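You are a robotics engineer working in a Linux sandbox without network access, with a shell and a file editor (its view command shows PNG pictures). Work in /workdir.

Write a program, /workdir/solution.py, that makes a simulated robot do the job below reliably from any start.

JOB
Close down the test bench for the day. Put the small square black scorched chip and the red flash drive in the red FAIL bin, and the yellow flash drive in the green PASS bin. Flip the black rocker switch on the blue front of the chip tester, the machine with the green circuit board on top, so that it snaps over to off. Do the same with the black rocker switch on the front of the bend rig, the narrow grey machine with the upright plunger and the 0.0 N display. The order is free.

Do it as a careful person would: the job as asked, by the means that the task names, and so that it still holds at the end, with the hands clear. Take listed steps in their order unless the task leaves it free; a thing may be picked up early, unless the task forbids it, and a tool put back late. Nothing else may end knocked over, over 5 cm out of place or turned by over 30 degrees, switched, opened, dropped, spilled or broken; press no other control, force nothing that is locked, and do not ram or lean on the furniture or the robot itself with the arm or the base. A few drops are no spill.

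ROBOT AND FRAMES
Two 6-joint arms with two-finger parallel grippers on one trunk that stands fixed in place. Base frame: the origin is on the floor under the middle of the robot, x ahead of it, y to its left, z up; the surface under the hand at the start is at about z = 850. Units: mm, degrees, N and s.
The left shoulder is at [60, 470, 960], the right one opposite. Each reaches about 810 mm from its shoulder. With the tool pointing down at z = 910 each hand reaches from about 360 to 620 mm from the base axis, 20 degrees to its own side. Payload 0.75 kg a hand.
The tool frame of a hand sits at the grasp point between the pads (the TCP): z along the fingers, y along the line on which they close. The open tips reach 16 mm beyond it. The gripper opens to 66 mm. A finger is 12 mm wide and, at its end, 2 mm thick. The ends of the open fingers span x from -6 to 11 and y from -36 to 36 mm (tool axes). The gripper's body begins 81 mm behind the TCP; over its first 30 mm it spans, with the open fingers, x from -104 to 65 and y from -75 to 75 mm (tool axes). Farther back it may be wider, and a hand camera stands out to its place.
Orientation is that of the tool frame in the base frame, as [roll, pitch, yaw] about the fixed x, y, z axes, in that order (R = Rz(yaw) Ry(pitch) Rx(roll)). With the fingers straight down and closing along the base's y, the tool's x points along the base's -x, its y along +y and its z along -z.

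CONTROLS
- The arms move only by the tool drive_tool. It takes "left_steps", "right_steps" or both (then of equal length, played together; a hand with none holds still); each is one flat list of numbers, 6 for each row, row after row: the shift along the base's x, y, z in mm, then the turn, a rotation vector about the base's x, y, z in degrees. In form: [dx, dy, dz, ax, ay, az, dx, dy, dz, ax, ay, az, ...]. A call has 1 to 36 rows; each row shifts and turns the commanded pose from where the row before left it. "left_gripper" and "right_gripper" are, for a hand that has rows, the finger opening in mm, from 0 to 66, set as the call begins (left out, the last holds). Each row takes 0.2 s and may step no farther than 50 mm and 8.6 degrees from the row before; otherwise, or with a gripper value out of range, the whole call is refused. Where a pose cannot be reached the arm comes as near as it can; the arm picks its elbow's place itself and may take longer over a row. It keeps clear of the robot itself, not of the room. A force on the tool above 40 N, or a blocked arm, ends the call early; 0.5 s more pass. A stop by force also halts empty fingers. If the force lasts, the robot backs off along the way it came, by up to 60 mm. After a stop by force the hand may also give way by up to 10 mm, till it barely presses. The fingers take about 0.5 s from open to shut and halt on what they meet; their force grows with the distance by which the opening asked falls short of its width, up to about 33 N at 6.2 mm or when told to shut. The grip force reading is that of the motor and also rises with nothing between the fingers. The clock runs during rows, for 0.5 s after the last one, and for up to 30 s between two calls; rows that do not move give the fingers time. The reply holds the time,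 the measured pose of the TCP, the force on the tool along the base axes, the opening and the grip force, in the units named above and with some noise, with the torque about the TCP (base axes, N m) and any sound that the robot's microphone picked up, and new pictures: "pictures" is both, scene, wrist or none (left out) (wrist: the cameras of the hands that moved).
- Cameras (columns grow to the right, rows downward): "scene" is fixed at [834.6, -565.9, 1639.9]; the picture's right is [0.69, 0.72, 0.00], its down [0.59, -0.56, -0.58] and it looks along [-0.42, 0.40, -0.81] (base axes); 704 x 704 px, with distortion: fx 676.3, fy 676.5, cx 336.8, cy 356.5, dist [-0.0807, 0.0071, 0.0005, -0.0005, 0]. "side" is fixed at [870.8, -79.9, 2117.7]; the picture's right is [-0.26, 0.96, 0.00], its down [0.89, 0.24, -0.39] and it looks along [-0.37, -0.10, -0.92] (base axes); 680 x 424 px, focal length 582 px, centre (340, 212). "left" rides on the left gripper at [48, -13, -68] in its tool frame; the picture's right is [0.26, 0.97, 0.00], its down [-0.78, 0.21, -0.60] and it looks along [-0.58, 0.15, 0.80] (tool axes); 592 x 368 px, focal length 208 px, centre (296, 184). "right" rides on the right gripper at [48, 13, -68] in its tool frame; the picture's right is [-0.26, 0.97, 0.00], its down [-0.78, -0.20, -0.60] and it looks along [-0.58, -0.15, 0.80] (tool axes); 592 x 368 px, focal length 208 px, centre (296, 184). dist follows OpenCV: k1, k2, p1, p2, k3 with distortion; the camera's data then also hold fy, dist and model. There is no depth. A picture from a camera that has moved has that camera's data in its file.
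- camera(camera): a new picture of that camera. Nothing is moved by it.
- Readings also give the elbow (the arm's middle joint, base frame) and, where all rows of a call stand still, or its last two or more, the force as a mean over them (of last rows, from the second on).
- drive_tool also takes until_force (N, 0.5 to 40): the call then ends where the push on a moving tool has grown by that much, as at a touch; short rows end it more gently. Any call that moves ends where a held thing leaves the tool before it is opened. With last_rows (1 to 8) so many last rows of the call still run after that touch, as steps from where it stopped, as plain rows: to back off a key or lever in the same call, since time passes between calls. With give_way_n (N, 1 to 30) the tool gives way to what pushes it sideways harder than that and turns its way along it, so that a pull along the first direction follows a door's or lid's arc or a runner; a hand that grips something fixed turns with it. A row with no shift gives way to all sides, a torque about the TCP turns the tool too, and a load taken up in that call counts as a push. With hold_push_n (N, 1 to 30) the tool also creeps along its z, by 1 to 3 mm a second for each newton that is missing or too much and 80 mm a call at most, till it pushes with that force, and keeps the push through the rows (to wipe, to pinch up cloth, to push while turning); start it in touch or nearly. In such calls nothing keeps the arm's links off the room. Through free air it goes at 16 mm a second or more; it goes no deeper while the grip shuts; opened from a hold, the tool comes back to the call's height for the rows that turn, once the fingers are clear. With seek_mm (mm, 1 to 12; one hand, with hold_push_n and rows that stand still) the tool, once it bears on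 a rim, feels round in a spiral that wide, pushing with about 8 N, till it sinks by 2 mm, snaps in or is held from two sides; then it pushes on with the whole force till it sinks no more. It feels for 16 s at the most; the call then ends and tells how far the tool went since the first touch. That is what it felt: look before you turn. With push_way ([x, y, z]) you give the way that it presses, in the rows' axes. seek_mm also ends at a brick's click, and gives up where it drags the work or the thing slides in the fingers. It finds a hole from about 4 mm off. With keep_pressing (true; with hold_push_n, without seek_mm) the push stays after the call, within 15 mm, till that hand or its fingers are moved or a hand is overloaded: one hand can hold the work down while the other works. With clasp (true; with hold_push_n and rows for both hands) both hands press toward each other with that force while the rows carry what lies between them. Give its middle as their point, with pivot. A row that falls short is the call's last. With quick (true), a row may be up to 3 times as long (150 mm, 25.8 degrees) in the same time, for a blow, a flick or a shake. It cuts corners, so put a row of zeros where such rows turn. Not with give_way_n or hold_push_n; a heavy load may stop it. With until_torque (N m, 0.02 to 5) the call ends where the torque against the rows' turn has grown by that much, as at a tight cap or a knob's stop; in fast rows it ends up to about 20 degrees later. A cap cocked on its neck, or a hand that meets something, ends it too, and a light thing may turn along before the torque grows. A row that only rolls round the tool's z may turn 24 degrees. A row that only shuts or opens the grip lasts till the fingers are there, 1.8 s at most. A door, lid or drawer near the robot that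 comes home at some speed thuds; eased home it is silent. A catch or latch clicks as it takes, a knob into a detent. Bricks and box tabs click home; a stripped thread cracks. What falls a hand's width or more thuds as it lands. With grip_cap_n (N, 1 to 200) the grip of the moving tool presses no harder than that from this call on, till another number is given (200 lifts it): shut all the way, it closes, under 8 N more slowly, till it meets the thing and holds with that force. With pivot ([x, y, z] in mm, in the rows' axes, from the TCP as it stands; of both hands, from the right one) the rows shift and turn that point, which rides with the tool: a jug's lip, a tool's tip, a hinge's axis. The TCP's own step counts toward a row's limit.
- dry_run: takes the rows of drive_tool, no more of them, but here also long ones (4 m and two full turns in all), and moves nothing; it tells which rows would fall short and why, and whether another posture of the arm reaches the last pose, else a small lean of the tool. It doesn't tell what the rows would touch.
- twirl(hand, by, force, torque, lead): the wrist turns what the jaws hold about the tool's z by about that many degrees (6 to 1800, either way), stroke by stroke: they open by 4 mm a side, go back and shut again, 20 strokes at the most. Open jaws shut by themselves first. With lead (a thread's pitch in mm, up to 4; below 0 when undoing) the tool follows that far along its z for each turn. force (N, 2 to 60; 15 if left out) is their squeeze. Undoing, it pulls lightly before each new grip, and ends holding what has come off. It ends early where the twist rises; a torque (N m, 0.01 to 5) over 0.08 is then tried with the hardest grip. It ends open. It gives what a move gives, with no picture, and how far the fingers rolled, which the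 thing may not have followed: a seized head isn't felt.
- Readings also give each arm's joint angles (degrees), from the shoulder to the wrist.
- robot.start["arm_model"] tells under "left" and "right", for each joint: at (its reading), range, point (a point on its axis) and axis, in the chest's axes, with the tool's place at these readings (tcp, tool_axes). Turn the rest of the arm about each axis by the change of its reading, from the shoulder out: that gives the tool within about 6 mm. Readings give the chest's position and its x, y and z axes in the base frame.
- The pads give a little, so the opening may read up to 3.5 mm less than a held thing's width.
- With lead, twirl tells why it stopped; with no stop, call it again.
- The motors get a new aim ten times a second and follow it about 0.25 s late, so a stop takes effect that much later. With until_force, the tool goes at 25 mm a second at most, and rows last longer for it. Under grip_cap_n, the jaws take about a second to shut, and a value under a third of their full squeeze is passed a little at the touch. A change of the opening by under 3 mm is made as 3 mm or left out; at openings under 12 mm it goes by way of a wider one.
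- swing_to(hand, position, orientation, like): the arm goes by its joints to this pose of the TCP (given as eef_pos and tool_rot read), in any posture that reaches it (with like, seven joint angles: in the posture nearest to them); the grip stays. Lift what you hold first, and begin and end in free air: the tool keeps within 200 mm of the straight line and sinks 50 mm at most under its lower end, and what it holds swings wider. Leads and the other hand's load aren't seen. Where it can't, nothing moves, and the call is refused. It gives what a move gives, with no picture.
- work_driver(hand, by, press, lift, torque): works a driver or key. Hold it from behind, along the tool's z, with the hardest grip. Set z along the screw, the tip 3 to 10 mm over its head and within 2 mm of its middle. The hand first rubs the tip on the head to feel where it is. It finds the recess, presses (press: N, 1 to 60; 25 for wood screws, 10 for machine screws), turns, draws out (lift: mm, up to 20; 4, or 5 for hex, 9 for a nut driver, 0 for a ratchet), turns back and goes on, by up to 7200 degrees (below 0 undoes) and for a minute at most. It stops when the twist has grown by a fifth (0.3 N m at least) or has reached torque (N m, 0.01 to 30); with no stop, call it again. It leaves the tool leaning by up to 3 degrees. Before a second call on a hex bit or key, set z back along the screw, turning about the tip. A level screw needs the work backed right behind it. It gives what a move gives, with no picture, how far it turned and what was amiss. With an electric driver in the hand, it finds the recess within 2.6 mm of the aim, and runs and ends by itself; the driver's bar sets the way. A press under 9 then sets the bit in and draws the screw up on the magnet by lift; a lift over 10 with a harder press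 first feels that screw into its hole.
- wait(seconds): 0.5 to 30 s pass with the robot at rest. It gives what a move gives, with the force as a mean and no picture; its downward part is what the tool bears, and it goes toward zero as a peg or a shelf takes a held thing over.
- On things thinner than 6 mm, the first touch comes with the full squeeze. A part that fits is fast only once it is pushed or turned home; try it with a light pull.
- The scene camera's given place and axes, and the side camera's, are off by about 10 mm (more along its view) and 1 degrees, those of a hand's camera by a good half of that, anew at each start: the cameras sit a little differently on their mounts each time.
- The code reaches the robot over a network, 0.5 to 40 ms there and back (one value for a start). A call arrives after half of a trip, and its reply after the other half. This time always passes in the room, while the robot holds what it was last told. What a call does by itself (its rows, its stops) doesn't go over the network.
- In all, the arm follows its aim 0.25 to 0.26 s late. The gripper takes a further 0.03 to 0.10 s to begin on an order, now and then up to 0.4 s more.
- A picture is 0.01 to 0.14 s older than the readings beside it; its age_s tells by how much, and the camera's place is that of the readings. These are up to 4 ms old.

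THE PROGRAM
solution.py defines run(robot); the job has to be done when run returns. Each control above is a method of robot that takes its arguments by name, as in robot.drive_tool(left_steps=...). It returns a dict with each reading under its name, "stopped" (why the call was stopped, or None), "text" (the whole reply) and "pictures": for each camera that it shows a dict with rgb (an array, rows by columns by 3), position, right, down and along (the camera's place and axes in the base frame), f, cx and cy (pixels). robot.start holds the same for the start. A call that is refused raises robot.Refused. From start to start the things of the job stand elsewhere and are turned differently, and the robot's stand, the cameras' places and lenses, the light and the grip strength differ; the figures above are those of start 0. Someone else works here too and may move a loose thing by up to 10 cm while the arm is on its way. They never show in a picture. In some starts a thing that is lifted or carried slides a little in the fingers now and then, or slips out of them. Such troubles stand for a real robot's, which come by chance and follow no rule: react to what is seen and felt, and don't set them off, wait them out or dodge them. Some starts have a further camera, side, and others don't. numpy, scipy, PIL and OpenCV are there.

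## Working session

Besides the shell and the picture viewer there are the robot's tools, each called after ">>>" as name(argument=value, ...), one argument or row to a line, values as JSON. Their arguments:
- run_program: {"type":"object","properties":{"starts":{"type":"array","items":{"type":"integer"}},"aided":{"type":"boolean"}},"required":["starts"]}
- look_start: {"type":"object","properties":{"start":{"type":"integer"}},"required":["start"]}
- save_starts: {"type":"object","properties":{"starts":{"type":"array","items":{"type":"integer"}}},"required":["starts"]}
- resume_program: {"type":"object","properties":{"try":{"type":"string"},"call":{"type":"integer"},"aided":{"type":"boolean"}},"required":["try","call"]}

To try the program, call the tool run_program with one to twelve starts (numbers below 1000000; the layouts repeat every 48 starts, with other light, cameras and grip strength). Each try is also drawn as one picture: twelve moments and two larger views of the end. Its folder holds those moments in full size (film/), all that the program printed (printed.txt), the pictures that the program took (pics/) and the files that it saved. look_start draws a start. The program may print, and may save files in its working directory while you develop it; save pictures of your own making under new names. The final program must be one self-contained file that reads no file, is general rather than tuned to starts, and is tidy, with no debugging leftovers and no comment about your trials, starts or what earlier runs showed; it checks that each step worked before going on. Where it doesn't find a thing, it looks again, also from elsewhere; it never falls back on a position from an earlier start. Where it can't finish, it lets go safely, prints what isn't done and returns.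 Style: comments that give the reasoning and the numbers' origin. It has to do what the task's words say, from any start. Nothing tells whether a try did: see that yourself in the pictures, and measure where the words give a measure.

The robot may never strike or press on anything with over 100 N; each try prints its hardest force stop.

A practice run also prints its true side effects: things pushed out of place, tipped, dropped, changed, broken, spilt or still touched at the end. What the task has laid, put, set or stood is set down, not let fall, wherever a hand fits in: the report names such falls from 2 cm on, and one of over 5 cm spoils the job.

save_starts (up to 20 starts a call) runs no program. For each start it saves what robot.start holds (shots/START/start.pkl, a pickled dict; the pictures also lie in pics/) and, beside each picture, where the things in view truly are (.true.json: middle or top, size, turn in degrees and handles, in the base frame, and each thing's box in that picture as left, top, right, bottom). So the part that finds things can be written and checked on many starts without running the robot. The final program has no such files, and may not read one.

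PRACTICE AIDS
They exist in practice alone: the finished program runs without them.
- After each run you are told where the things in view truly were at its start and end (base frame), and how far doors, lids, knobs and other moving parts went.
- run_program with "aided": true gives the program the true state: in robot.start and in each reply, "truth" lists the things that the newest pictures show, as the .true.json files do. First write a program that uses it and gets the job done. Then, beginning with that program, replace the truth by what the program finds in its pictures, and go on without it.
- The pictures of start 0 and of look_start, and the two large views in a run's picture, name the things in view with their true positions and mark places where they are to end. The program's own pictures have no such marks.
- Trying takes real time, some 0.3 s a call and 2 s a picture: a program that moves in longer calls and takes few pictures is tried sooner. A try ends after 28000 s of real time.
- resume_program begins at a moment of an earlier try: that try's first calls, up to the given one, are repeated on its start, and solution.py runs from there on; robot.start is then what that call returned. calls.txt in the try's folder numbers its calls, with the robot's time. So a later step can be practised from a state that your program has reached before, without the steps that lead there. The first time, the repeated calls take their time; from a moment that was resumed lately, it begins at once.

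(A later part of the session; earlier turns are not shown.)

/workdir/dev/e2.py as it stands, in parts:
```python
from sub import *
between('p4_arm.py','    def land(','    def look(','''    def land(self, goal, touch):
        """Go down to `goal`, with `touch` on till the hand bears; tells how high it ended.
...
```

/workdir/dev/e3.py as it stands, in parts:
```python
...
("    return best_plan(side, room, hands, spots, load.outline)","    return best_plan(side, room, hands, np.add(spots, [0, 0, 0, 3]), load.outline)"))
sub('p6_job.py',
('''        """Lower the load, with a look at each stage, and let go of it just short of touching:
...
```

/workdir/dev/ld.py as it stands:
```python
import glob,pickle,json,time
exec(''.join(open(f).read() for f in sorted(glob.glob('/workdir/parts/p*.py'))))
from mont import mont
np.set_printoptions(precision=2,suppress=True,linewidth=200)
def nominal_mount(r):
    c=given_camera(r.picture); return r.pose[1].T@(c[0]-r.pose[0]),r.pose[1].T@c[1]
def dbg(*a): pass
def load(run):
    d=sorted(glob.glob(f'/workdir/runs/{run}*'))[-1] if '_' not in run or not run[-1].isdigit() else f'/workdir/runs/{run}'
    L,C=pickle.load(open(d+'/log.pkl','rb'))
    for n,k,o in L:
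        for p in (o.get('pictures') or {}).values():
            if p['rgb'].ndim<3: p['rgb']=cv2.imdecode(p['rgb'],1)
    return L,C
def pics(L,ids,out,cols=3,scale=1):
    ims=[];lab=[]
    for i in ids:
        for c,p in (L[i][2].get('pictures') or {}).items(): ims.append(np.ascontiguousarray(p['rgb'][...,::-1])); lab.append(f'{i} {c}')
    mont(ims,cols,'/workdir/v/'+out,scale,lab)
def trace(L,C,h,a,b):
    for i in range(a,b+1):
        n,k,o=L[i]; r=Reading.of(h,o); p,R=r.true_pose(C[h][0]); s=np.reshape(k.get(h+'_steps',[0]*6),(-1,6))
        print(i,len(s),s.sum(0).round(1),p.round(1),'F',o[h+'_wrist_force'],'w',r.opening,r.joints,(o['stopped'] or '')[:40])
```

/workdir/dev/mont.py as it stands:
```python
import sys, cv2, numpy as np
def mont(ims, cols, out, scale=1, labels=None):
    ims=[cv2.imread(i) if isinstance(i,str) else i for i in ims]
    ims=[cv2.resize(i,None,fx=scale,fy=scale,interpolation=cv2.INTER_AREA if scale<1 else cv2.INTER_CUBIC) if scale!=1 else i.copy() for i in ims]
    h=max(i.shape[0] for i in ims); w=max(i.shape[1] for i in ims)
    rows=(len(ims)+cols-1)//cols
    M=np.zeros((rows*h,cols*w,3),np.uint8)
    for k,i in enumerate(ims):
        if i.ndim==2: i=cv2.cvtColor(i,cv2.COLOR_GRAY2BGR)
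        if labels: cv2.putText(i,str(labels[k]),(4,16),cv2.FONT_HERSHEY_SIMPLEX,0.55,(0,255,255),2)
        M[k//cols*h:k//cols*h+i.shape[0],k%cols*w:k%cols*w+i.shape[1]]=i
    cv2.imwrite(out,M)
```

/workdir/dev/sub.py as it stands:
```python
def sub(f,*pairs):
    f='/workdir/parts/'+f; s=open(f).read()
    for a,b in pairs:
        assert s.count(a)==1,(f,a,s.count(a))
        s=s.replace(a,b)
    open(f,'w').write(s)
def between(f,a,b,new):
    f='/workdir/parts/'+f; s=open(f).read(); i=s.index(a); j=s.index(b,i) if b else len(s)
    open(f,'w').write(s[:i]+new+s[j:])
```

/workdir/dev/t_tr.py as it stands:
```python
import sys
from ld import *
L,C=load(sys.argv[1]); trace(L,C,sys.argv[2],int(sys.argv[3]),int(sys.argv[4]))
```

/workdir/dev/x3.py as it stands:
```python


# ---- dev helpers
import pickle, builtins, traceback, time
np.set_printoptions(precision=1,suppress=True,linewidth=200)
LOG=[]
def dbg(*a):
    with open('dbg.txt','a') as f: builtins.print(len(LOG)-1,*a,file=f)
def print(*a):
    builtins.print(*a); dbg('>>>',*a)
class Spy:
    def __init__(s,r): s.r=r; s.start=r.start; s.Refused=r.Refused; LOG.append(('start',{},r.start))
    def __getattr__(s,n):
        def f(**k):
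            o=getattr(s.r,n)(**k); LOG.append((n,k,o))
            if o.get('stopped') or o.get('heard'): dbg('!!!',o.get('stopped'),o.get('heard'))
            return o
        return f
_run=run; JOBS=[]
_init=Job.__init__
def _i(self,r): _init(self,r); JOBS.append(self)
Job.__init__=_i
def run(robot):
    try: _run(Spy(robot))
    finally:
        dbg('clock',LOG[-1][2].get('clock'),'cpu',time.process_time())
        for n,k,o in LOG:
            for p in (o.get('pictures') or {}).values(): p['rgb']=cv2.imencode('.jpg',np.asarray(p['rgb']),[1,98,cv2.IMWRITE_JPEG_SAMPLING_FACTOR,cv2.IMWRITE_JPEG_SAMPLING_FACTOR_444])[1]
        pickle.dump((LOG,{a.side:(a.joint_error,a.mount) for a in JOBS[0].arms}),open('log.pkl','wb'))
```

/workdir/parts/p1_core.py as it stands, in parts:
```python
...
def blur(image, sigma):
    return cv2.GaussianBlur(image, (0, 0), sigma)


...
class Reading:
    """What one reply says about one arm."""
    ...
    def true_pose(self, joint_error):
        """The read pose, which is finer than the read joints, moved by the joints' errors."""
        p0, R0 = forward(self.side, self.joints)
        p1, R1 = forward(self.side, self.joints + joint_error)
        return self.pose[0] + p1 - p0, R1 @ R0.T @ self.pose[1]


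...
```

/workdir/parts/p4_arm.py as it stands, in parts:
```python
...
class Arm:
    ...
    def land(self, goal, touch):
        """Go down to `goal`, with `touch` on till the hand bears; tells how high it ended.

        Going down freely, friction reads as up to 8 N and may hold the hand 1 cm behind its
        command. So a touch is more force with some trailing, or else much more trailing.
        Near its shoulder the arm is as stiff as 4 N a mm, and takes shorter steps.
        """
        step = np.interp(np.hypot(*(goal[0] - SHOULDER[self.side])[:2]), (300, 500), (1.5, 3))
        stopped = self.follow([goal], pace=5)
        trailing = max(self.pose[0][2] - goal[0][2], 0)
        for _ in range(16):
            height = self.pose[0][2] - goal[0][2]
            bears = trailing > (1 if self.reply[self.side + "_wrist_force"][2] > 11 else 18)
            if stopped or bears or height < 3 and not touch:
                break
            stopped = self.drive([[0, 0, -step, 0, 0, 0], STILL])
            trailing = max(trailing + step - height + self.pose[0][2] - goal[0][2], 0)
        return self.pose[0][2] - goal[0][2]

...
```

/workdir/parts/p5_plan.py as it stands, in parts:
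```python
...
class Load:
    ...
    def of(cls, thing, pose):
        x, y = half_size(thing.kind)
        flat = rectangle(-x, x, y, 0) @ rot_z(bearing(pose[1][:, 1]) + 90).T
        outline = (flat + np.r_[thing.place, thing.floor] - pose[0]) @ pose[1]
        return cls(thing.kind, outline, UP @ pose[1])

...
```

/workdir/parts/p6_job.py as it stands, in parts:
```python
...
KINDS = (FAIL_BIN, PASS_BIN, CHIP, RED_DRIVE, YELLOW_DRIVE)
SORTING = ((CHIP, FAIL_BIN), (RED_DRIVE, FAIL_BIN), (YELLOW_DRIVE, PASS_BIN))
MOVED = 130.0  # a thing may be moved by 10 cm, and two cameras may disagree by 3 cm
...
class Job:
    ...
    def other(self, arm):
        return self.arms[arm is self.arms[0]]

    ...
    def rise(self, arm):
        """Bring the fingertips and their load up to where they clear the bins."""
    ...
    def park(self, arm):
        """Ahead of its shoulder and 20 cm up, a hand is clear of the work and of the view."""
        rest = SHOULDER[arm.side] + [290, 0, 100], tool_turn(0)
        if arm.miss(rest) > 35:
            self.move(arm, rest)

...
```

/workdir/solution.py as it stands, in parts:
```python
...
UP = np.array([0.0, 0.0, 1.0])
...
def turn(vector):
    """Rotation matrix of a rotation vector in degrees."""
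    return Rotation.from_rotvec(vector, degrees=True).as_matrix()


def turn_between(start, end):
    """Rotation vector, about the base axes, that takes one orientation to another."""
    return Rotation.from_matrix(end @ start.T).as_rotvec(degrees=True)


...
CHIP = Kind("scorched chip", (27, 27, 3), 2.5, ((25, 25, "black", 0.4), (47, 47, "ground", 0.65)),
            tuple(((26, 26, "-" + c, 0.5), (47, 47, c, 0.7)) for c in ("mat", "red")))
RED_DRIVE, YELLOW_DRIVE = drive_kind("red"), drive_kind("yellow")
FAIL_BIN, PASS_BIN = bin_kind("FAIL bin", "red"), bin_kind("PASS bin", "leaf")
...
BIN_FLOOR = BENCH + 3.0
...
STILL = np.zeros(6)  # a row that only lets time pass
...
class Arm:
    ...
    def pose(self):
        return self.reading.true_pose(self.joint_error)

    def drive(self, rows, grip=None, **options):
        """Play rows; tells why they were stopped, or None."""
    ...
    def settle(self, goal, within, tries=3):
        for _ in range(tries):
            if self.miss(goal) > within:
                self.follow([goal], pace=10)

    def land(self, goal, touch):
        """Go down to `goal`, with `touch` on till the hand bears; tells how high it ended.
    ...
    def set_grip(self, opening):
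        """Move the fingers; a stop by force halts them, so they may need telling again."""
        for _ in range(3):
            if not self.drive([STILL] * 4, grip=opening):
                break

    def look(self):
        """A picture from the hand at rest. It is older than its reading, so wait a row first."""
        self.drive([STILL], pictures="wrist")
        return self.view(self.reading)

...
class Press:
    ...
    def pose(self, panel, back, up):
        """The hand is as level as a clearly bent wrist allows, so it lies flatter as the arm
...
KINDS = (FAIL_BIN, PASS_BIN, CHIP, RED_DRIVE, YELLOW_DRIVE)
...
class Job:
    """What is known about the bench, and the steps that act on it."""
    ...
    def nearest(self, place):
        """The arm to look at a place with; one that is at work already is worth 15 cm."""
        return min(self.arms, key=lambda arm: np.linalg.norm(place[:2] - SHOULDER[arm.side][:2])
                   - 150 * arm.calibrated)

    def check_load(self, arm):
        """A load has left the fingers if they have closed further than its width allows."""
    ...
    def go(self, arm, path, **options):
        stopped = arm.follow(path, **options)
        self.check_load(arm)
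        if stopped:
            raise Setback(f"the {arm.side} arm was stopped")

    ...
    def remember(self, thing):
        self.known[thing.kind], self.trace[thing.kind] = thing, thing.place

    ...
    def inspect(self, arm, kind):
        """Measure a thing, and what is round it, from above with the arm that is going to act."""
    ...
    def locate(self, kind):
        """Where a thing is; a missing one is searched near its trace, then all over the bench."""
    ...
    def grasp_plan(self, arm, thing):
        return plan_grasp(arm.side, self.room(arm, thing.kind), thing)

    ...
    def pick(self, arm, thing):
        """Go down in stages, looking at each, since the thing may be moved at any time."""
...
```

>>> run_program(
  starts=[14,13],
  aided=true,
)

```text
start 14: the program ran to its end; ended at 369 s after 221 calls; force stops 0; side effects: scorched chip was let fall 2 cm into its place; picture: runs/016_start14/film.png
truly, at the start (base frame, mm): chip tester power switch middle [705.0, 467.0, 888.0], turned to 7.0 degrees (shut -7.0, open 7.0); bend rig power switch middle [727.0, 235.0, 883.0], turned to 7.0 degrees (shut -7.0, open 7.0); flash drive middle [331.0, 301.0, 855.0], turned 4.0 degrees; fail bin middle [381.0, 117.0, 875.0], turned 6.0 degrees; flash drive middle [444.0, 311.0, 855.0], turned 147.0 degrees; pass bin middle [265.0, 611.0, 875.0], turned -67.0 degrees; scorched chip middle [515.0, 393.0, 852.0], turned 120.0 degrees; memory card middle [545.0, 8.0, 852.0], turned -75.0 degrees; flash module middle [531.0, 107.0, 851.0], turned -80.0 degrees; flash module middle [585.0, 117.0, 851.0], turned -91.0 degrees; cleanroom wiper middle [591.0, -103.0, 853.0], its own corners [[530.0, -58.0, 851.0],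 [529.0, -64.0, 851.0], [534.0, -65.0, 852.0], [540.0, -61.0, 854.0]], 30% lying open; test board middle [537.0, 253.0, 852.0], turned -82.0 degrees; memory module middle [657.0, 99.0, 852.0], turned -83.0 degrees; plastic tweezers middle [663.0, 416.0, 854.0], turned -77.0 degrees; chip tester test dial middle [689.0, 576.0, 894.0], turned to -30.0 degrees (shut -30.0, open 30.0); chip tester start button middle [704.0, 511.0, 899.0], slid to -0.0 (shut 0.0, open 2.0)
truly, at the end (base frame, mm): chip tester power switch middle [705.0, 467.0, 888.0], turned to 7.0 degrees (shut -7.0, open 7.0); bend rig power switch middle [727.0, 235.0, 883.0], turned to 7.0 degrees (shut -7.0, open 7.0); flash drive middle [331.0, 301.0, 855.0], turned 4.0 degrees; fail bin middle [381.0, 117.0, 875.0], turned 6.0 degrees; flash drive middle [444.0, 311.0, 855.0], turned 147.0 degrees; pass bin middle [265.0, 611.0, 875.0], turned -67.0 degrees; scorched chip middle [586.0, 440.0, 852.0], turned 122.0 degrees; plastic tweezers middle [663.0, 416.0, 854.0], turned -77.0 degrees; chip tester start button middle [704.0, 511.0, 899.0], slid to -0.0 (shut 0.0, open 2.0); chip tester test dial middle [689.0, 576.0, 894.0], turned to -30.0 degrees (shut -30.0, open 30.0); test board middle [642.0, 258.0, 852.0], turned -89.0 degrees; test board middle [537.0, 253.0, 852.0], turned -82.0 degrees; bend rig zero button middle [725.0, 277.0, 894.0], slid to -0.0 (shut 0.0, open 2.0); chip tester socket lid middle [801.0, 589.0, 961.0], turned to -0.0 degrees (shut 0.0, open 105.0); flash module middle [585.0, 117.0, 851.0], turned -91.0 degrees; flash module middle [531.0, 107.0, 851.0], turned -80.0 degrees
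truly, parts that move: chip tester power switch turns from -7 (shut) to 7 (open) degrees: 7 at the start, 7 to 7 on the way, 7 at the end; bend rig power switch turns from -7 (shut) to 7 (open) degrees: 7 at the start, 7 to 7 on the way, 7 at the end; chip tester test dial turns from -30 (shut) to 30 (open) degrees: -30 at the start, -30 to -30 on the way, -30 at the end; chip tester start button slides from 0 (shut) to 2 (open) mm: -0 at the start, -0 to -0 on the way, -0 at the end; bend rig zero button slides from 0 (shut) to 2 (open) mm: -0 at the start, -0 to -0 on the way, -0 at the end; bend rig ram slides from 0 (shut) to 20 (open) mm: -0 at the start, -0 to -0 on the way, -0 at the end; chip tester socket lid turns from 0 (shut) to 105 (open) degrees: -0 at the start, -0 to -0 on the way, -0 at the end
30 8 the scorched chip has moved None
40 8 the scorched chip left the fingers 14
20 8 held 31 26.2 8.1 873
30 5 the scorched chip left the fingers 14
0 8 the scorched chip left the fingers 14
40 12 the scorched chip left the fingers 29
20 12 the scorched chip left the fingers 7
35 5 held 31 26.6 5.5 875

start 13: the program ran to its end; ended at 367 s after 218 calls; force stops 0; side effects: none; picture: runs/016_start13/film.png
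truly, at the start (base frame, mm): chip tester power switch middle [722.0, 406.0, 888.0], turned to 7.0 degrees (shut -7.0, open 7.0); bend rig power switch middle [731.0, 173.0, 883.0], turned to 7.0 degrees (shut -7.0, open 7.0); flash drive middle [361.0, 252.0, 855.0], turned -162.0 degrees; fail bin middle [391.0, 27.0, 875.0], turned 74.0 degrees; flash drive middle [546.0, 390.0, 855.0], turned 144.0 degrees; pass bin middle [344.0, 607.0, 875.0], turned -82.0 degrees; scorched chip middle [587.0, 333.0, 852.0], turned -134.0 degrees; solid-state drive middle [619.0, -422.0, 855.0], turned 1.0 degrees; solid-state drive middle [623.0, -527.0, 855.0], turned 2.0 degrees; antistatic foam pad middle [593.0, -648.0, 863.0]; drive copier mode dial middle [678.0, -506.0, 891.0], turned to -60.0 degrees (shut -60.0, open 60.0); solid-state drive middle [614.0, -317.0, 855.0], turned 4.0 degrees; drive copier start button middle [689.0, -570.0, 896.0], slid to -0.0 (shut 0.0, open 2.0); drive copier stop button middle [691.0, -612.0, 896.0], slid to -0.0 (shut 0.0, open 2.0); test board middle [578.0, 202.0, 852.0], turned -85.0 degrees; drive copier power switch middle [692.0, -685.0, 885.0], turned to 7.0 degrees (shut -7.0, open 7.0)
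truly, at the end (base frame, mm): chip tester power switch middle [722.0, 406.0, 888.0], turned to 7.0 degrees (shut -7.0, open 7.0); bend rig power switch middle [731.0, 173.0, 883.0], turned to 7.0 degrees (shut -7.0, open 7.0); flash drive middle [361.0, 252.0, 855.0], turned -162.0 degrees; fail bin middle [391.0, 27.0, 875.0], turned 74.0 degrees; flash drive middle [546.0, 390.0, 855.0], turned 144.0 degrees; pass bin middle [344.0, 607.0, 875.0], turned -82.0 degrees; scorched chip middle [514.0, 349.0, 852.0], turned -134.0 degrees; test board middle [578.0, 202.0, 852.0], turned -85.0 degrees; plastic tweezers middle [712.0, 358.0, 854.0], turned -80.0 degrees; test board middle [683.0, 201.0, 852.0], turned -92.0 degrees; bend rig zero button middle [732.0, 214.0, 894.0], slid to -0.0 (shut 0.0, open 2.0); chip tester start button middle [722.0, 449.0, 899.0], slid to -0.0 (shut 0.0, open 2.0); flash module middle [564.0, 56.0, 851.0], turned -83.0 degrees; flash module middle [619.0, 64.0, 851.0], turned -94.0 degrees; chip tester test dial middle [711.0, 515.0, 894.0], turned to -30.0 degrees (shut -30.0, open 30.0); memory module middle [690.0, 41.0, 852.0], turned -86.0 degrees
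truly, parts that move: chip tester power switch turns from -7 (shut) to 7 (open) degrees: 7 at the start, 7 to 7 on the way, 7 at the end; bend rig power switch turns from -7 (shut) to 7 (open) degrees: 7 at the start, 7 to 7 on the way, 7 at the end; drive copier mode dial turns from -60 (shut) to 60 (open) degrees: -60 at the start, -60 to -60 on the way, -60 at the end; drive copier start button slides from 0 (shut) to 2 (open) mm: -0 at the start, -0 to -0 on the way, -0 at the end; drive copier stop button slides from 0 (shut) to 2 (open) mm: -0 at the start, -0 to -0 on the way, -0 at the end; drive copier power switch turns from -7 (shut) to 7 (open) degrees: 7 at the start, 7 to 7 on the way, 7 at the end; chip tester test dial turns from -30 (shut) to 30 (open) degrees: -30 at the start, -30 to -30 on the way, -30 at the end; chip tester start button slides from 0 (shut) to 2 (open) mm: -0 at the start, -0 to -0 on the way, -0 at the end
30 8 held 31 26.4 8.1 874
40 8 held 31 26.4 8.2 872
20 8 the scorched chip left the fingers 8
30 5 held 30 26.4 7.6 875
0 8 the scorched chip left the fingers 8
40 12 the fingers missed the scorched chip None
20 12 the scorched chip left the fingers 27
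35 5 the scorched chip has moved None
```

```bash
cd /workdir/dev; cat > t_x.py <<'E'
from ld import *
for run in ('015_start14','015_start13','016_start14','016_start13'):
    L,C=load(run); prev=False
    for i,(n,k,o) in enumerate(L):
        w=len(k.get('left_steps',[]))==144
        if w:
            p=Reading.of('left',o).true_pose(C['left'][0])[0]
            if not prev: print('\n',run[2:],i,int(o['left_finger_force']),end=': ')
            print(f"{p[2]:.0f}/{o['left_grip_width']}",end=' ')
        prev=w
E
python3 t_x.py; grep -h -B3 "missed" ../runs/016_start13/dbg.txt | cut -c1-120;  grep -h -B3 "has moved" ../runs/016_start1?/dbg.txt | cut -c1-120
```

```text
 5_start14 41 33: 893/25.9 893/0.0 
 5_start14 64 33: 891/25.9 893/25.3 896/25.3 890/25.3 891/25.3 
 5_start14 95 10: 893/26.2 896/26.2 892/26.2 893/26.2 895/26.2 
 5_start14 123 32: 896/22.7 889/0.0 
 5_start14 146 33: 891/25.9 897/25.9 895/25.9 897/0.0 
 5_start14 192 33: 894/22.7 888/0.0 
 5_start13 40 33: 893/25.6 892/25.6 892/25.6 893/25.6 893/22.6 
 5_start13 69 32: 888/25.8 886/24.0 891/24.0 891/24.0 887/24.0 
 5_start13 100 10: 892/26.4 893/26.4 893/26.4 892/26.2 891/26.2 
 5_start13 129 26: 897/0.0 
 6_start14 52 8: 893/26.2 886/0.0 
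 6_start14 75 8: 887/26.2 887/26.2 887/26.2 885/26.2 888/26.2 
 6_start14 106 5: 886/26.6 893/6.1 
 6_start14 132 8: 885/26.2 890/0.0 
 6_start14 158 14: 888/26.2 890/26.2 885/26.2 889/26.2 883/12.8 
 6_start14 185 13: 884/0.0 
 6_start14 211 6: 886/26.6 887/26.6 889/26.6 888/26.6 890/26.6 
 6_start13 40 8: 896/26.4 895/26.4 895/26.4 896/26.4 895/26.4 
 6_start13 71 9: 893/26.4 894/26.4 892/26.4 895/26.4 894/26.4 
 6_start13 103 0: 894/11.8 
 6_start13 126 7: 897/26.4 898/26.4 897/26.4 898/26.4 896/26.4 
 6_start13 157 0: 889/12.0 
 6_start13 201 13: 893/26.4 893/26.4 894/26.0 892/26.0 890/13.4 175 landed 6.947599030811034
176   close 0 [-1.6 -1.8] 0 0.85 [ 1.7 -1.   6.9]
177 width 0.0
178 >>> 40 12 the fingers missed the scorched chip None
211 grasp 22.458504031762573 [570.1 315.9 867.7] 51.0 [ -29.2   39.9   73.8   37.9   68.7 -101.2]
216   close 1 [-2.8 -0.2] 0 0.85 [-0.1  0.3 -0.3]
218   close 0.45 [-27.5 -24.7] -45 0.0 [-2.4 -3.1 15.9]
218 >>> 35 5 the scorched chip has moved None
--
23 grasp 6.439788822540867 [514.5 397.3 867.9] 51.0 [-18.6  18.7 109.2  38.2  38.  -77.3]
28   close 1 [-1.2 -0.2] -1 0.86 [ 1.2 -0.3  2.3]
30   close 0.45 [-25.9 -25. ] -31 0.0 [0.8 0.  3.4]
30 >>> 30 8 the scorched chip has moved None
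```

```bash
cd /workdir && cat > dev/x6.py <<'E'
_rise=Job.rise
def _r(self,arm):
    if not arm.load: _rise(self,arm)
Job.rise=_r
MOT={'shake':[[-20,-10,3,3,-1,-4],[20,10,-3,-3,1,4],[10,20,0,0,0,5],[-10,-20,0,0,0,-5]]*6,'still':[STILL]*24,
 'gentle':[[-10*np.sin(k*np.pi/12),-4*np.sin(k*np.pi/12),0,0,0,0] for k in range(24)]}
CASES=[(YELLOW_DRIVE,'shake'),(CHIP,'still'),(CHIP,'gentle'),(CHIP,'shake')]*2
def _work(self):
    for kind in KINDS: self.locate(kind)
    self.focus = self.known[CHIP].place - [0, 40]
    arm=self.nearest(self.known[CHIP].place)
    for kind,m in CASES:
        t0=None
        try:
            thing=self.inspect(arm,kind) if self.locate(kind) else None
            plan=self.grasp_plan(arm,thing)
            self.pick(arm,thing); t0=arm.reply['clock']; i0=len(LOG)
            p,R=arm.pose
            self.go(arm,[(p+[0,0,55],R)],pace=15); arm.settle((p+[0,0,32],R),4)
            arm.look()
            for k in range(5):
                arm.drive(MOT[m],pictures='wrist'); self.check_load(arm)
            print(i0,kind.name,m,'held',arm.reading.opening)
            arm.settle((plan.pose[0]+20*UP,plan.pose[1]),3); arm.land((plan.pose[0],plan.pose[1]),False); arm.load=None; arm.set_grip(45); self.remember(thing)
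        except Setback as s: print(t0 and i0,m,s,t0 and round(arm.reply['clock']-t0))
Job.work=_work
Job.report=lambda s:None
E
cat parts/p*.py dev/x3.py dev/x6.py > solution.py
```

```text
(no output)
```

>>> run_program(
  starts=[14,11],
  aided=true,
)

```text
start 14: the program ran to its end; ended at 465 s after 246 calls; force stops 0; side effects: none; picture: runs/017_start14/film.png
truly, at the start (base frame, mm): chip tester power switch middle [705.0, 467.0, 888.0], turned to 7.0 degrees (shut -7.0, open 7.0); bend rig power switch middle [727.0, 235.0, 883.0], turned to 7.0 degrees (shut -7.0, open 7.0); flash drive middle [331.0, 301.0, 855.0], turned 4.0 degrees; fail bin middle [381.0, 117.0, 875.0], turned 6.0 degrees; flash drive middle [444.0, 311.0, 855.0], turned 147.0 degrees; pass bin middle [265.0, 611.0, 875.0], turned -67.0 degrees; scorched chip middle [515.0, 393.0, 852.0], turned 120.0 degrees; memory card middle [545.0, 8.0, 852.0], turned -75.0 degrees; flash module middle [531.0, 107.0, 851.0], turned -80.0 degrees; flash module middle [585.0, 117.0, 851.0], turned -91.0 degrees; cleanroom wiper middle [591.0, -103.0, 853.0], its own corners [[530.0, -58.0, 851.0], [529.0, -64.0, 851.0], [534.0, -65.0, 852.0], [540.0, -61.0, 854.0]], 30% lying open; test board middle [537.0, 253.0, 852.0], turned -82.0 degrees; memory module middle [657.0, 99.0, 852.0], turned -83.0 degrees; plastic tweezers middle [663.0, 416.0, 854.0], turned -77.0 degrees; chip tester test dial middle [689.0, 576.0, 894.0], turned to -30.0 degrees (shut -30.0, open 30.0); chip tester start button middle [704.0, 511.0, 899.0], slid to -0.0 (shut 0.0, open 2.0)
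truly, at the end (base frame, mm): chip tester power switch middle [705.0, 467.0, 888.0], turned to 7.0 degrees (shut -7.0, open 7.0); bend rig power switch middle [727.0, 235.0, 883.0], turned to 7.0 degrees (shut -7.0, open 7.0); flash drive middle [331.0, 301.0, 855.0], turned 4.0 degrees; fail bin middle [381.0, 117.0, 875.0], turned 6.0 degrees; flash drive middle [450.0, 310.0, 855.0], turned 144.0 degrees; pass bin middle [265.0, 611.0, 875.0], turned -67.0 degrees; scorched chip middle [587.0, 366.0, 852.0], turned 119.0 degrees; plastic tweezers middle [663.0, 416.0, 854.0], turned -77.0 degrees; test board middle [642.0, 258.0, 852.0], turned -89.0 degrees; test board middle [537.0, 253.0, 852.0], turned -82.0 degrees; bend rig zero button middle [725.0, 277.0, 894.0], slid to -0.0 (shut 0.0, open 2.0); chip tester start button middle [704.0, 511.0, 899.0], slid to -0.0 (shut 0.0, open 2.0); chip tester test dial middle [689.0, 576.0, 894.0], turned to -30.0 degrees (shut -30.0, open 30.0); flash module middle [585.0, 117.0, 851.0], turned -91.0 degrees; flash module middle [531.0, 107.0, 851.0], turned -80.0 degrees; memory module middle [657.0, 99.0, 852.0], turned -83.0 degrees
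truly, parts that move: chip tester power switch turns from -7 (shut) to 7 (open) degrees: 7 at the start, 7 to 7 on the way, 7 at the end; bend rig power switch turns from -7 (shut) to 7 (open) degrees: 7 at the start, 7 to 7 on the way, 7 at the end; chip tester test dial turns from -30 (shut) to 30 (open) degrees: -30 at the start, -30 to -30 on the way, -30 at the end; chip tester start button slides from 0 (shut) to 2 (open) mm: -0 at the start, -0 to -0 on the way, -0 at the end; bend rig zero button slides from 0 (shut) to 2 (open) mm: -0 at the start, -0 to -0 on the way, -0 at the end; bend rig ram slides from 0 (shut) to 20 (open) mm: -0 at the start, -0 to -0 on the way, -0 at the end; chip tester socket lid turns from 0 (shut) to 105 (open) degrees: -0 at the start, -0 to -0 on the way, -0 at the end
38 yellow flash drive shake held 17.9
69 scorched chip still held 25.9
100 scorched chip gentle held 25.3
131 scorched chip shake held 25.3
160 yellow flash drive shake held 17.9
192 scorched chip still held 25.9
None gentle the scorched chip has moved None
233 scorched chip shake held 25.3

start 11: the program ran to its end; ended at 468 s after 248 calls; force stops 0; side effects: scorched chip was let fall 4 cm into its place; picture: runs/017_start11/film.png
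truly, at the start (base frame, mm): chip tester power switch middle [726.0, -189.0, 888.0], turned to 7.0 degrees (shut -7.0, open 7.0); bend rig power switch middle [746.0, -421.0, 883.0], turned to 7.0 degrees (shut -7.0, open 7.0); flash drive middle [442.0, -208.0, 855.0], turned 110.0 degrees; fail bin middle [456.0, -438.0, 875.0], turned 15.0 degrees; flash drive middle [449.0, -289.0, 855.0], turned 136.0 degrees; pass bin middle [482.0, -62.0, 875.0], turned -63.0 degrees; scorched chip middle [601.0, -281.0, 852.0], turned -159.0 degrees; test board middle [586.0, -400.0, 852.0], turned -82.0 degrees; flash module middle [578.0, -546.0, 851.0], turned -80.0 degrees; flash module middle [633.0, -536.0, 851.0], turned -91.0 degrees; memory card middle [592.0, -645.0, 852.0], turned -75.0 degrees; log book middle [621.0, 176.0, 874.0], turned -83.0 degrees; test board middle [691.0, -396.0, 852.0], turned -89.0 degrees; log book middle [621.0, 176.0, 858.0], turned -82.0 degrees; chip tester test dial middle [710.0, -80.0, 894.0], turned to -30.0 degrees (shut -30.0, open 30.0); memory module middle [705.0, -555.0, 852.0], turned -83.0 degrees
truly, at the end (base frame, mm): chip tester power switch middle [726.0, -189.0, 888.0], turned to 7.0 degrees (shut -7.0, open 7.0); bend rig power switch middle [746.0, -421.0, 883.0], turned to 7.0 degrees (shut -7.0, open 7.0); flash drive middle [442.0, -208.0, 855.0], turned 110.0 degrees; fail bin middle [456.0, -438.0, 875.0], turned 15.0 degrees; flash drive middle [462.0, -284.0, 855.0], turned 136.0 degrees; pass bin middle [482.0, -62.0, 875.0], turned -63.0 degrees; scorched chip middle [606.0, -256.0, 852.0], turned -150.0 degrees; plastic tweezers middle [712.0, -238.0, 854.0], turned -77.0 degrees; test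 board middle [586.0, -400.0, 852.0], turned -82.0 degrees; chip tester start button middle [724.0, -145.0, 899.0], slid to -0.0 (shut 0.0, open 2.0); test board middle [691.0, -396.0, 852.0], turned -89.0 degrees; bend rig zero button middle [745.0, -380.0, 894.0], slid to -0.0 (shut 0.0, open 2.0); chip tester test dial middle [710.0, -80.0, 894.0], turned to -30.0 degrees (shut -30.0, open 30.0); flash module middle [633.0, -536.0, 851.0], turned -91.0 degrees; flash module middle [578.0, -546.0, 851.0], turned -80.0 degrees; chip tester socket lid middle [822.0, -68.0, 961.0], turned to -0.0 degrees (shut 0.0, open 105.0)
truly, parts that move: chip tester power switch turns from -7 (shut) to 7 (open) degrees: 7 at the start, 7 to 7 on the way, 7 at the end; bend rig power switch turns from -7 (shut) to 7 (open) degrees: 7 at the start, 7 to 7 on the way, 7 at the end; chip tester test dial turns from -30 (shut) to 30 (open) degrees: -30 at the start, -30 to -30 on the way, -30 at the end; bend rig zero button slides from 0 (shut) to 2 (open) mm: -0 at the start, -0 to -0 on the way, -0 at the end; bend rig ram slides from 0 (shut) to 20 (open) mm: -0 at the start, -0 to -0 on the way, -0 at the end; chip tester start button slides from 0 (shut) to 2 (open) mm: -0 at the start, -0 to -0 on the way, -0 at the end; desiccator door turns from 0 (shut) to 105 (open) degrees: 0 at the start, 0 to 0 on the way, 0 at the end; chip tester socket lid turns from 0 (shut) to 105 (open) degrees: -0 at the start, -0 to -0 on the way, -0 at the end
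35 yellow flash drive shake held 17.8
67 scorched chip still held 25.9
98 gentle the scorched chip left the fingers 16
121 shake the scorched chip left the fingers 31
145 yellow flash drive shake held 17.8
178 scorched chip still held 25.9
212 scorched chip gentle held 25.9
241 shake the scorched chip left the fingers 24
```

```bash
cd /workdir/dev; cat > t_creep.py <<'E'
import sys
from ld import *
def flow(a,b,roi):
    g=[cv2.resize(cv2.cvtColor(x,cv2.COLOR_RGB2GRAY)[roi],None,fx=4,fy=4,interpolation=cv2.INTER_CUBIC).astype(np.float32) for x in (a,b)]
    g=[x-blur(x,12) for x in g]
    t=g[0][30:-30,30:-30]; r=cv2.matchTemplate(g[1],t,cv2.TM_CCOEFF_NORMED); _,s,_,l=cv2.minMaxLoc(r)
    def sub(u,v,w): return (u-w)/(2*(u-2*v+w))
    try: return (l[0]-30+sub(*r[l[1],l[0]-1:l[0]+2]))/4,(l[1]-30+sub(*r[l[1]-1:l[1]+2,l[0]]))/4
    except Exception: return 9,9
for run in sys.argv[1:]:
    L,C=load(run); prev=False
    for i,(n,k,o) in enumerate(L):
        h='left' if 'left_steps' in k else 'right'
        w=len(k.get(h+'_steps',[]))==144 and 'pictures' in k
        if w:
            if not prev:
                ref=L[i-1][2]['pictures'][h]['rgb']; R=Reading.of(h,o).true_pose(C[h][0])[1]; print('\n',run[2:],i,int(o[h+'_finger_force']),'amp',int(np.abs(k[h+'_steps']).max()),'lean %.0f'%np.degrees(np.arcsin(R[2,0])),end=': ')
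            print("%.2f,%.2f"%flow(ref,o['pictures'][h]['rgb'],np.s_[120:168,272:320])+f"/{o[h+'_grip_width']}",end=' ')
        prev=w
E
python3 t_creep.py 017_start14 017_start11
```

```text
 7_start14 42 33 amp 20 lean -2: 0.02,0.00/17.9 0.15,-1.69/17.9 0.15,-1.69/17.9 0.15,-1.69/17.9 0.16,-1.70/17.9 
 7_start14 73 33 amp 0 lean -0: -0.01,0.00/25.9 -0.01,0.00/25.9 -0.01,0.00/25.9 -0.02,-0.00/25.9 -0.02,-0.00/25.9 
 7_start14 104 33 amp 10 lean -1: -0.01,0.00/25.9 -0.04,-1.61/25.3 -0.03,-1.63/25.3 -0.03,-1.64/25.3 -0.03,-1.65/25.3 
 7_start14 133 33 amp 20 lean 0: 0.00,0.00/25.9 0.04,-0.92/25.3 0.04,-0.92/25.3 0.04,-0.93/25.3 0.03,-0.93/25.3 
 7_start14 164 33 amp 20 lean -2: 0.00,-0.00/17.9 0.00,-0.00/17.9 0.02,-1.24/17.9 0.03,-1.25/17.9 0.02,-1.25/17.9 
 7_start14 196 33 amp 0 lean -0: 0.00,0.00/25.9 0.00,0.00/25.9 -0.00,0.00/25.9 -0.00,0.00/25.9 -0.01,0.00/25.9 
 7_start14 237 32 amp 20 lean -1: -0.00,-0.00/25.9 -0.01,0.01/25.9 -0.01,0.02/25.9 0.06,-1.24/25.3 0.06,-1.23/25.3 
 7_start11 39 32 amp 20 lean 6: 0.00,0.04/17.8 0.00,0.08/17.8 0.04,0.13/17.8 0.03,0.17/17.8 0.04,0.22/17.8 
 7_start11 70 32 amp 0 lean -11: 0.00,-0.00/25.9 -0.00,-0.00/25.9 0.00,-0.01/25.9 -0.00,-0.00/25.9 0.00,-0.00/25.9 
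 7_start11 102 32 amp 10 lean -13: 0.00,-0.00/25.9 2.85,4.18/0.0 
 7_start11 124 31 amp 20 lean -5: -0.13,-1.15/22.8 -0.13,-1.13/22.8 -0.11,-1.14/22.8 -0.10,-1.13/22.8 -5.18,6.79/0.0 
 7_start11 149 32 amp 20 lean -5: -0.11,-2.80/17.8 -0.15,-2.82/17.8 -0.19,-2.87/17.8 -0.67,-6.72/17.8 -0.69,-6.76/17.8 
 7_start11 181 32 amp 0 lean -10: -0.00,0.00/25.9 -0.00,-0.00/25.9 0.00,0.00/25.9 -0.00,0.00/25.9 -0.01,0.00/25.9 
 7_start11 215 32 amp 10 lean -12: 0.01,0.00/25.9 -0.00,-0.00/25.9 0.00,-0.01/25.9 -0.00,-0.01/25.9 -0.01,-0.02/25.9 
 7_start11 244 32 amp 20 lean -10: -0.01,-0.04/25.9 -0.01,-0.03/25.9 0.02,-0.05/25.9 1.25,-0.44/0.0 
```

```bash
cd /workdir/dev; python3 t_tr.py 016_start13 left 169 177 | cut -c1-150; grep -B6 "^175 landed" ../runs/016_start13/dbg.txt | cut -c1-130; cat t_cov.py
```

```text
169 4 [  5.4  13.3 -25.    0.    0.2  -0.1] [580.  313.  886.7] F [22.3, -13.7, 0.0] w 51.0 [ -30.    48.4   55.3   41.    86.9 -111. ] 
170 1 [0. 0. 0. 0. 0. 0.] [580.2 313.4 886.5] F [21.9, -13.8, 0.0] w 51.0 [ -30.    48.4   55.4   41.    86.8 -111. ] 
171 6 [  2.8   7.5 -19.1   0.6   0.7  -0.4] [582.9 320.8 879.2] F [5.5, -4.5, 3.4] w 51.0 [ -29.2   48.3   56.8   41.2   85.  -111.5] 
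172 2 [ 0.  0. -3.  0.  0.  0.] [583.9 320.4 878.9] F [6.5, -4.3, 4.5] w 51.0 [ -29.2   48.3   56.8   41.2   84.7 -111.5] 
173 2 [ 0.  0. -3.  0.  0.  0.] [583.8 320.1 878.2] F [7.5, -5.4, 5.0] w 51.0 [ -29.2   48.3   57.    41.2   84.5 -111.8] 
174 2 [ 0.  0. -3.  0.  0.  0.] [584.  320.2 876.3] F [-1.1, -0.5, 5.0] w 51.0 [ -29.2   48.5   57.    41.2   84.3 -112. ] 
175 2 [ 0.  0. -3.  0.  0.  0.] [584.7 319.9 874.3] F [5.3, -3.5, 5.3] w 51.0 [ -29.2   48.7   57.1   41.3   84.  -112.3] 
176 1 [0. 0. 0. 0. 0. 0.] [584.7 319.9 874.3] F [5.9, -3.4, 5.7] w 51.0 [ -29.2   48.7   57.1   41.3   84.  -112.3] 
177 4 [0. 0. 0. 0. 0. 0.] [584.4 320.7 870.2] F [-3.0, 1.8, 1.7] w 0.0 [ -29.2   48.7   57.9   41.6   83.2 -112.6] 
161    see scorched chip [586.3 326.1] 61 0.87 None
161    see yellow flash drive [551.7 375.7] 144 0.86 None
162 grasp 45.06098131367076 [584.8 321.  867.4] 51.0 [ -29.1   50.7   55.5   39.1   85.2 -109.6]
166   close 1 [-1.8 -0.8] 0 0.84 [ 0.4 -0.6 -3. ]
168   close 0.45 [-1.9 -0.9] 0 0.83 [-1.9 -1.6  4.3]
170   close 0.18 [-2.  -0.9] -1 0.83 [-0.5  0.3  5.4]
175 landed 6.947599030811034
from t_seq import *
def corners(t): return np.array([[x,y] for x in(-1,-.5,0,.5,1) for y in(-1,0,1)])*(half_size(t.kind)-[6*(t.kind is not CHIP),0])@rot_z(t.yaw)[:2,:2].T+t.place
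def one(s):
    rng=np.random.default_rng(s); out=[]
    for k,b in SORTING*2:
        J=job_for(s)
        while 1:
            t=replace(J.known[k],place=J.known[k].place+rng.uniform(40,100)*rot_z(rng.uniform(0,360))[:2,0],yaw=J.known[k].yaw+rng.uniform(-10,10))
            gaps={o.kind.name:beyond_outline(o,corners(t)).min() for o in J.known.values() if o.kind is not k}
            if min(gaps.values())>4: break
        J.known[k]=t; g=[J.grasp_plan(a,t) for a in J.arms]; g=[x.cost for x in g if x]
        out.append((s,k.name[0],min(g) if g else None,round(min(gaps.values())),min(gaps,key=gaps.get)[:4],round(min(np.hypot(*(t.place-S[:2])) for S in SHOULDER.values())),round(min((p.place[:2]-t.place)@rot_z(p.yaw)[:2,0] for p in WS[s][1]))))
    return out
if __name__=='__main__':
    R=sum(Pool(2).map(one,range(40)),[]); print(len(R),sum(r[2] is None for r in R))
    print([r[:2]+r[3:] for r in R if r[2] is None])
    print('ok near bins',sorted(r[3] for r in R if r[2] is not None and r[4] in('FAIL','PASS'))[:25])
```

```bash
cd /workdir/dev && cat > /tmp/e.py <<'E'
from sub import *
sub('p4_arm.py',
("""            bears = trailing > (1 if self.reply[self.side + "_wrist_force"][2] > 11 else 18)
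""","""            pushed = self.reply[self.side + "_wrist_force"][2] > 11
            bears = trailing > (1 if pushed else 18 + 2 * max(height, 0))
"""),
("""and may hold the hand 1 cm behind its
        command. So a touch is more force with some trailing, or else much more trailing.
""","""and may hold the hand 2 cm behind its
        command. So a touch is more force with some trailing, or much trailing near the goal.
"""))
sub('p6_job.py',
("SORTING = ((CHIP, FAIL_BIN), (RED_DRIVE, FAIL_BIN), (YELLOW_DRIVE, PASS_BIN))",
"# The chip is the hardest to hold: it goes once there is more room, and while its bin is empty.\nSORTING = ((YELLOW_DRIVE, PASS_BIN), (CHIP, FAIL_BIN), (RED_DRIVE, FAIL_BIN))"))
E
PYTHONPATH=. python3 /tmp/e.py; cat > x7.py <<'E'
# deliberate drops, to exercise the recovery
_sd=Job.set_down; _did=set()
def _s(self,arm,plan,floor,is_clear):
    k=arm.load.kind; rng=np.random.default_rng(int(abs(plan.pose[0][0])*10))
    if k not in _did and floor==BIN_FLOOR:
        _did.add(k); share=rng.choice([0.3,0.5,0.7,0.85,1,1])
        self.park(self.other(arm)); self.wide=[]; self.rise(arm)
        p,R=arm.pose; g=plan.above
        self.go(arm,[(p+share*(g[0]-p),turn(share*turn_between(R,g[1]))@R)])
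        print('DROP',k.name,share)
        arm.drive([STILL]*2,grip=45); arm.drive([STILL]*4,grip=0); self.check_load(arm)
    _sd(self,arm,plan,floor,is_clear)
Job.set_down=_s
E
cd ..; cat parts/p*.py dev/x3.py dev/x7.py > solution.py
```

```text
(no output)
```

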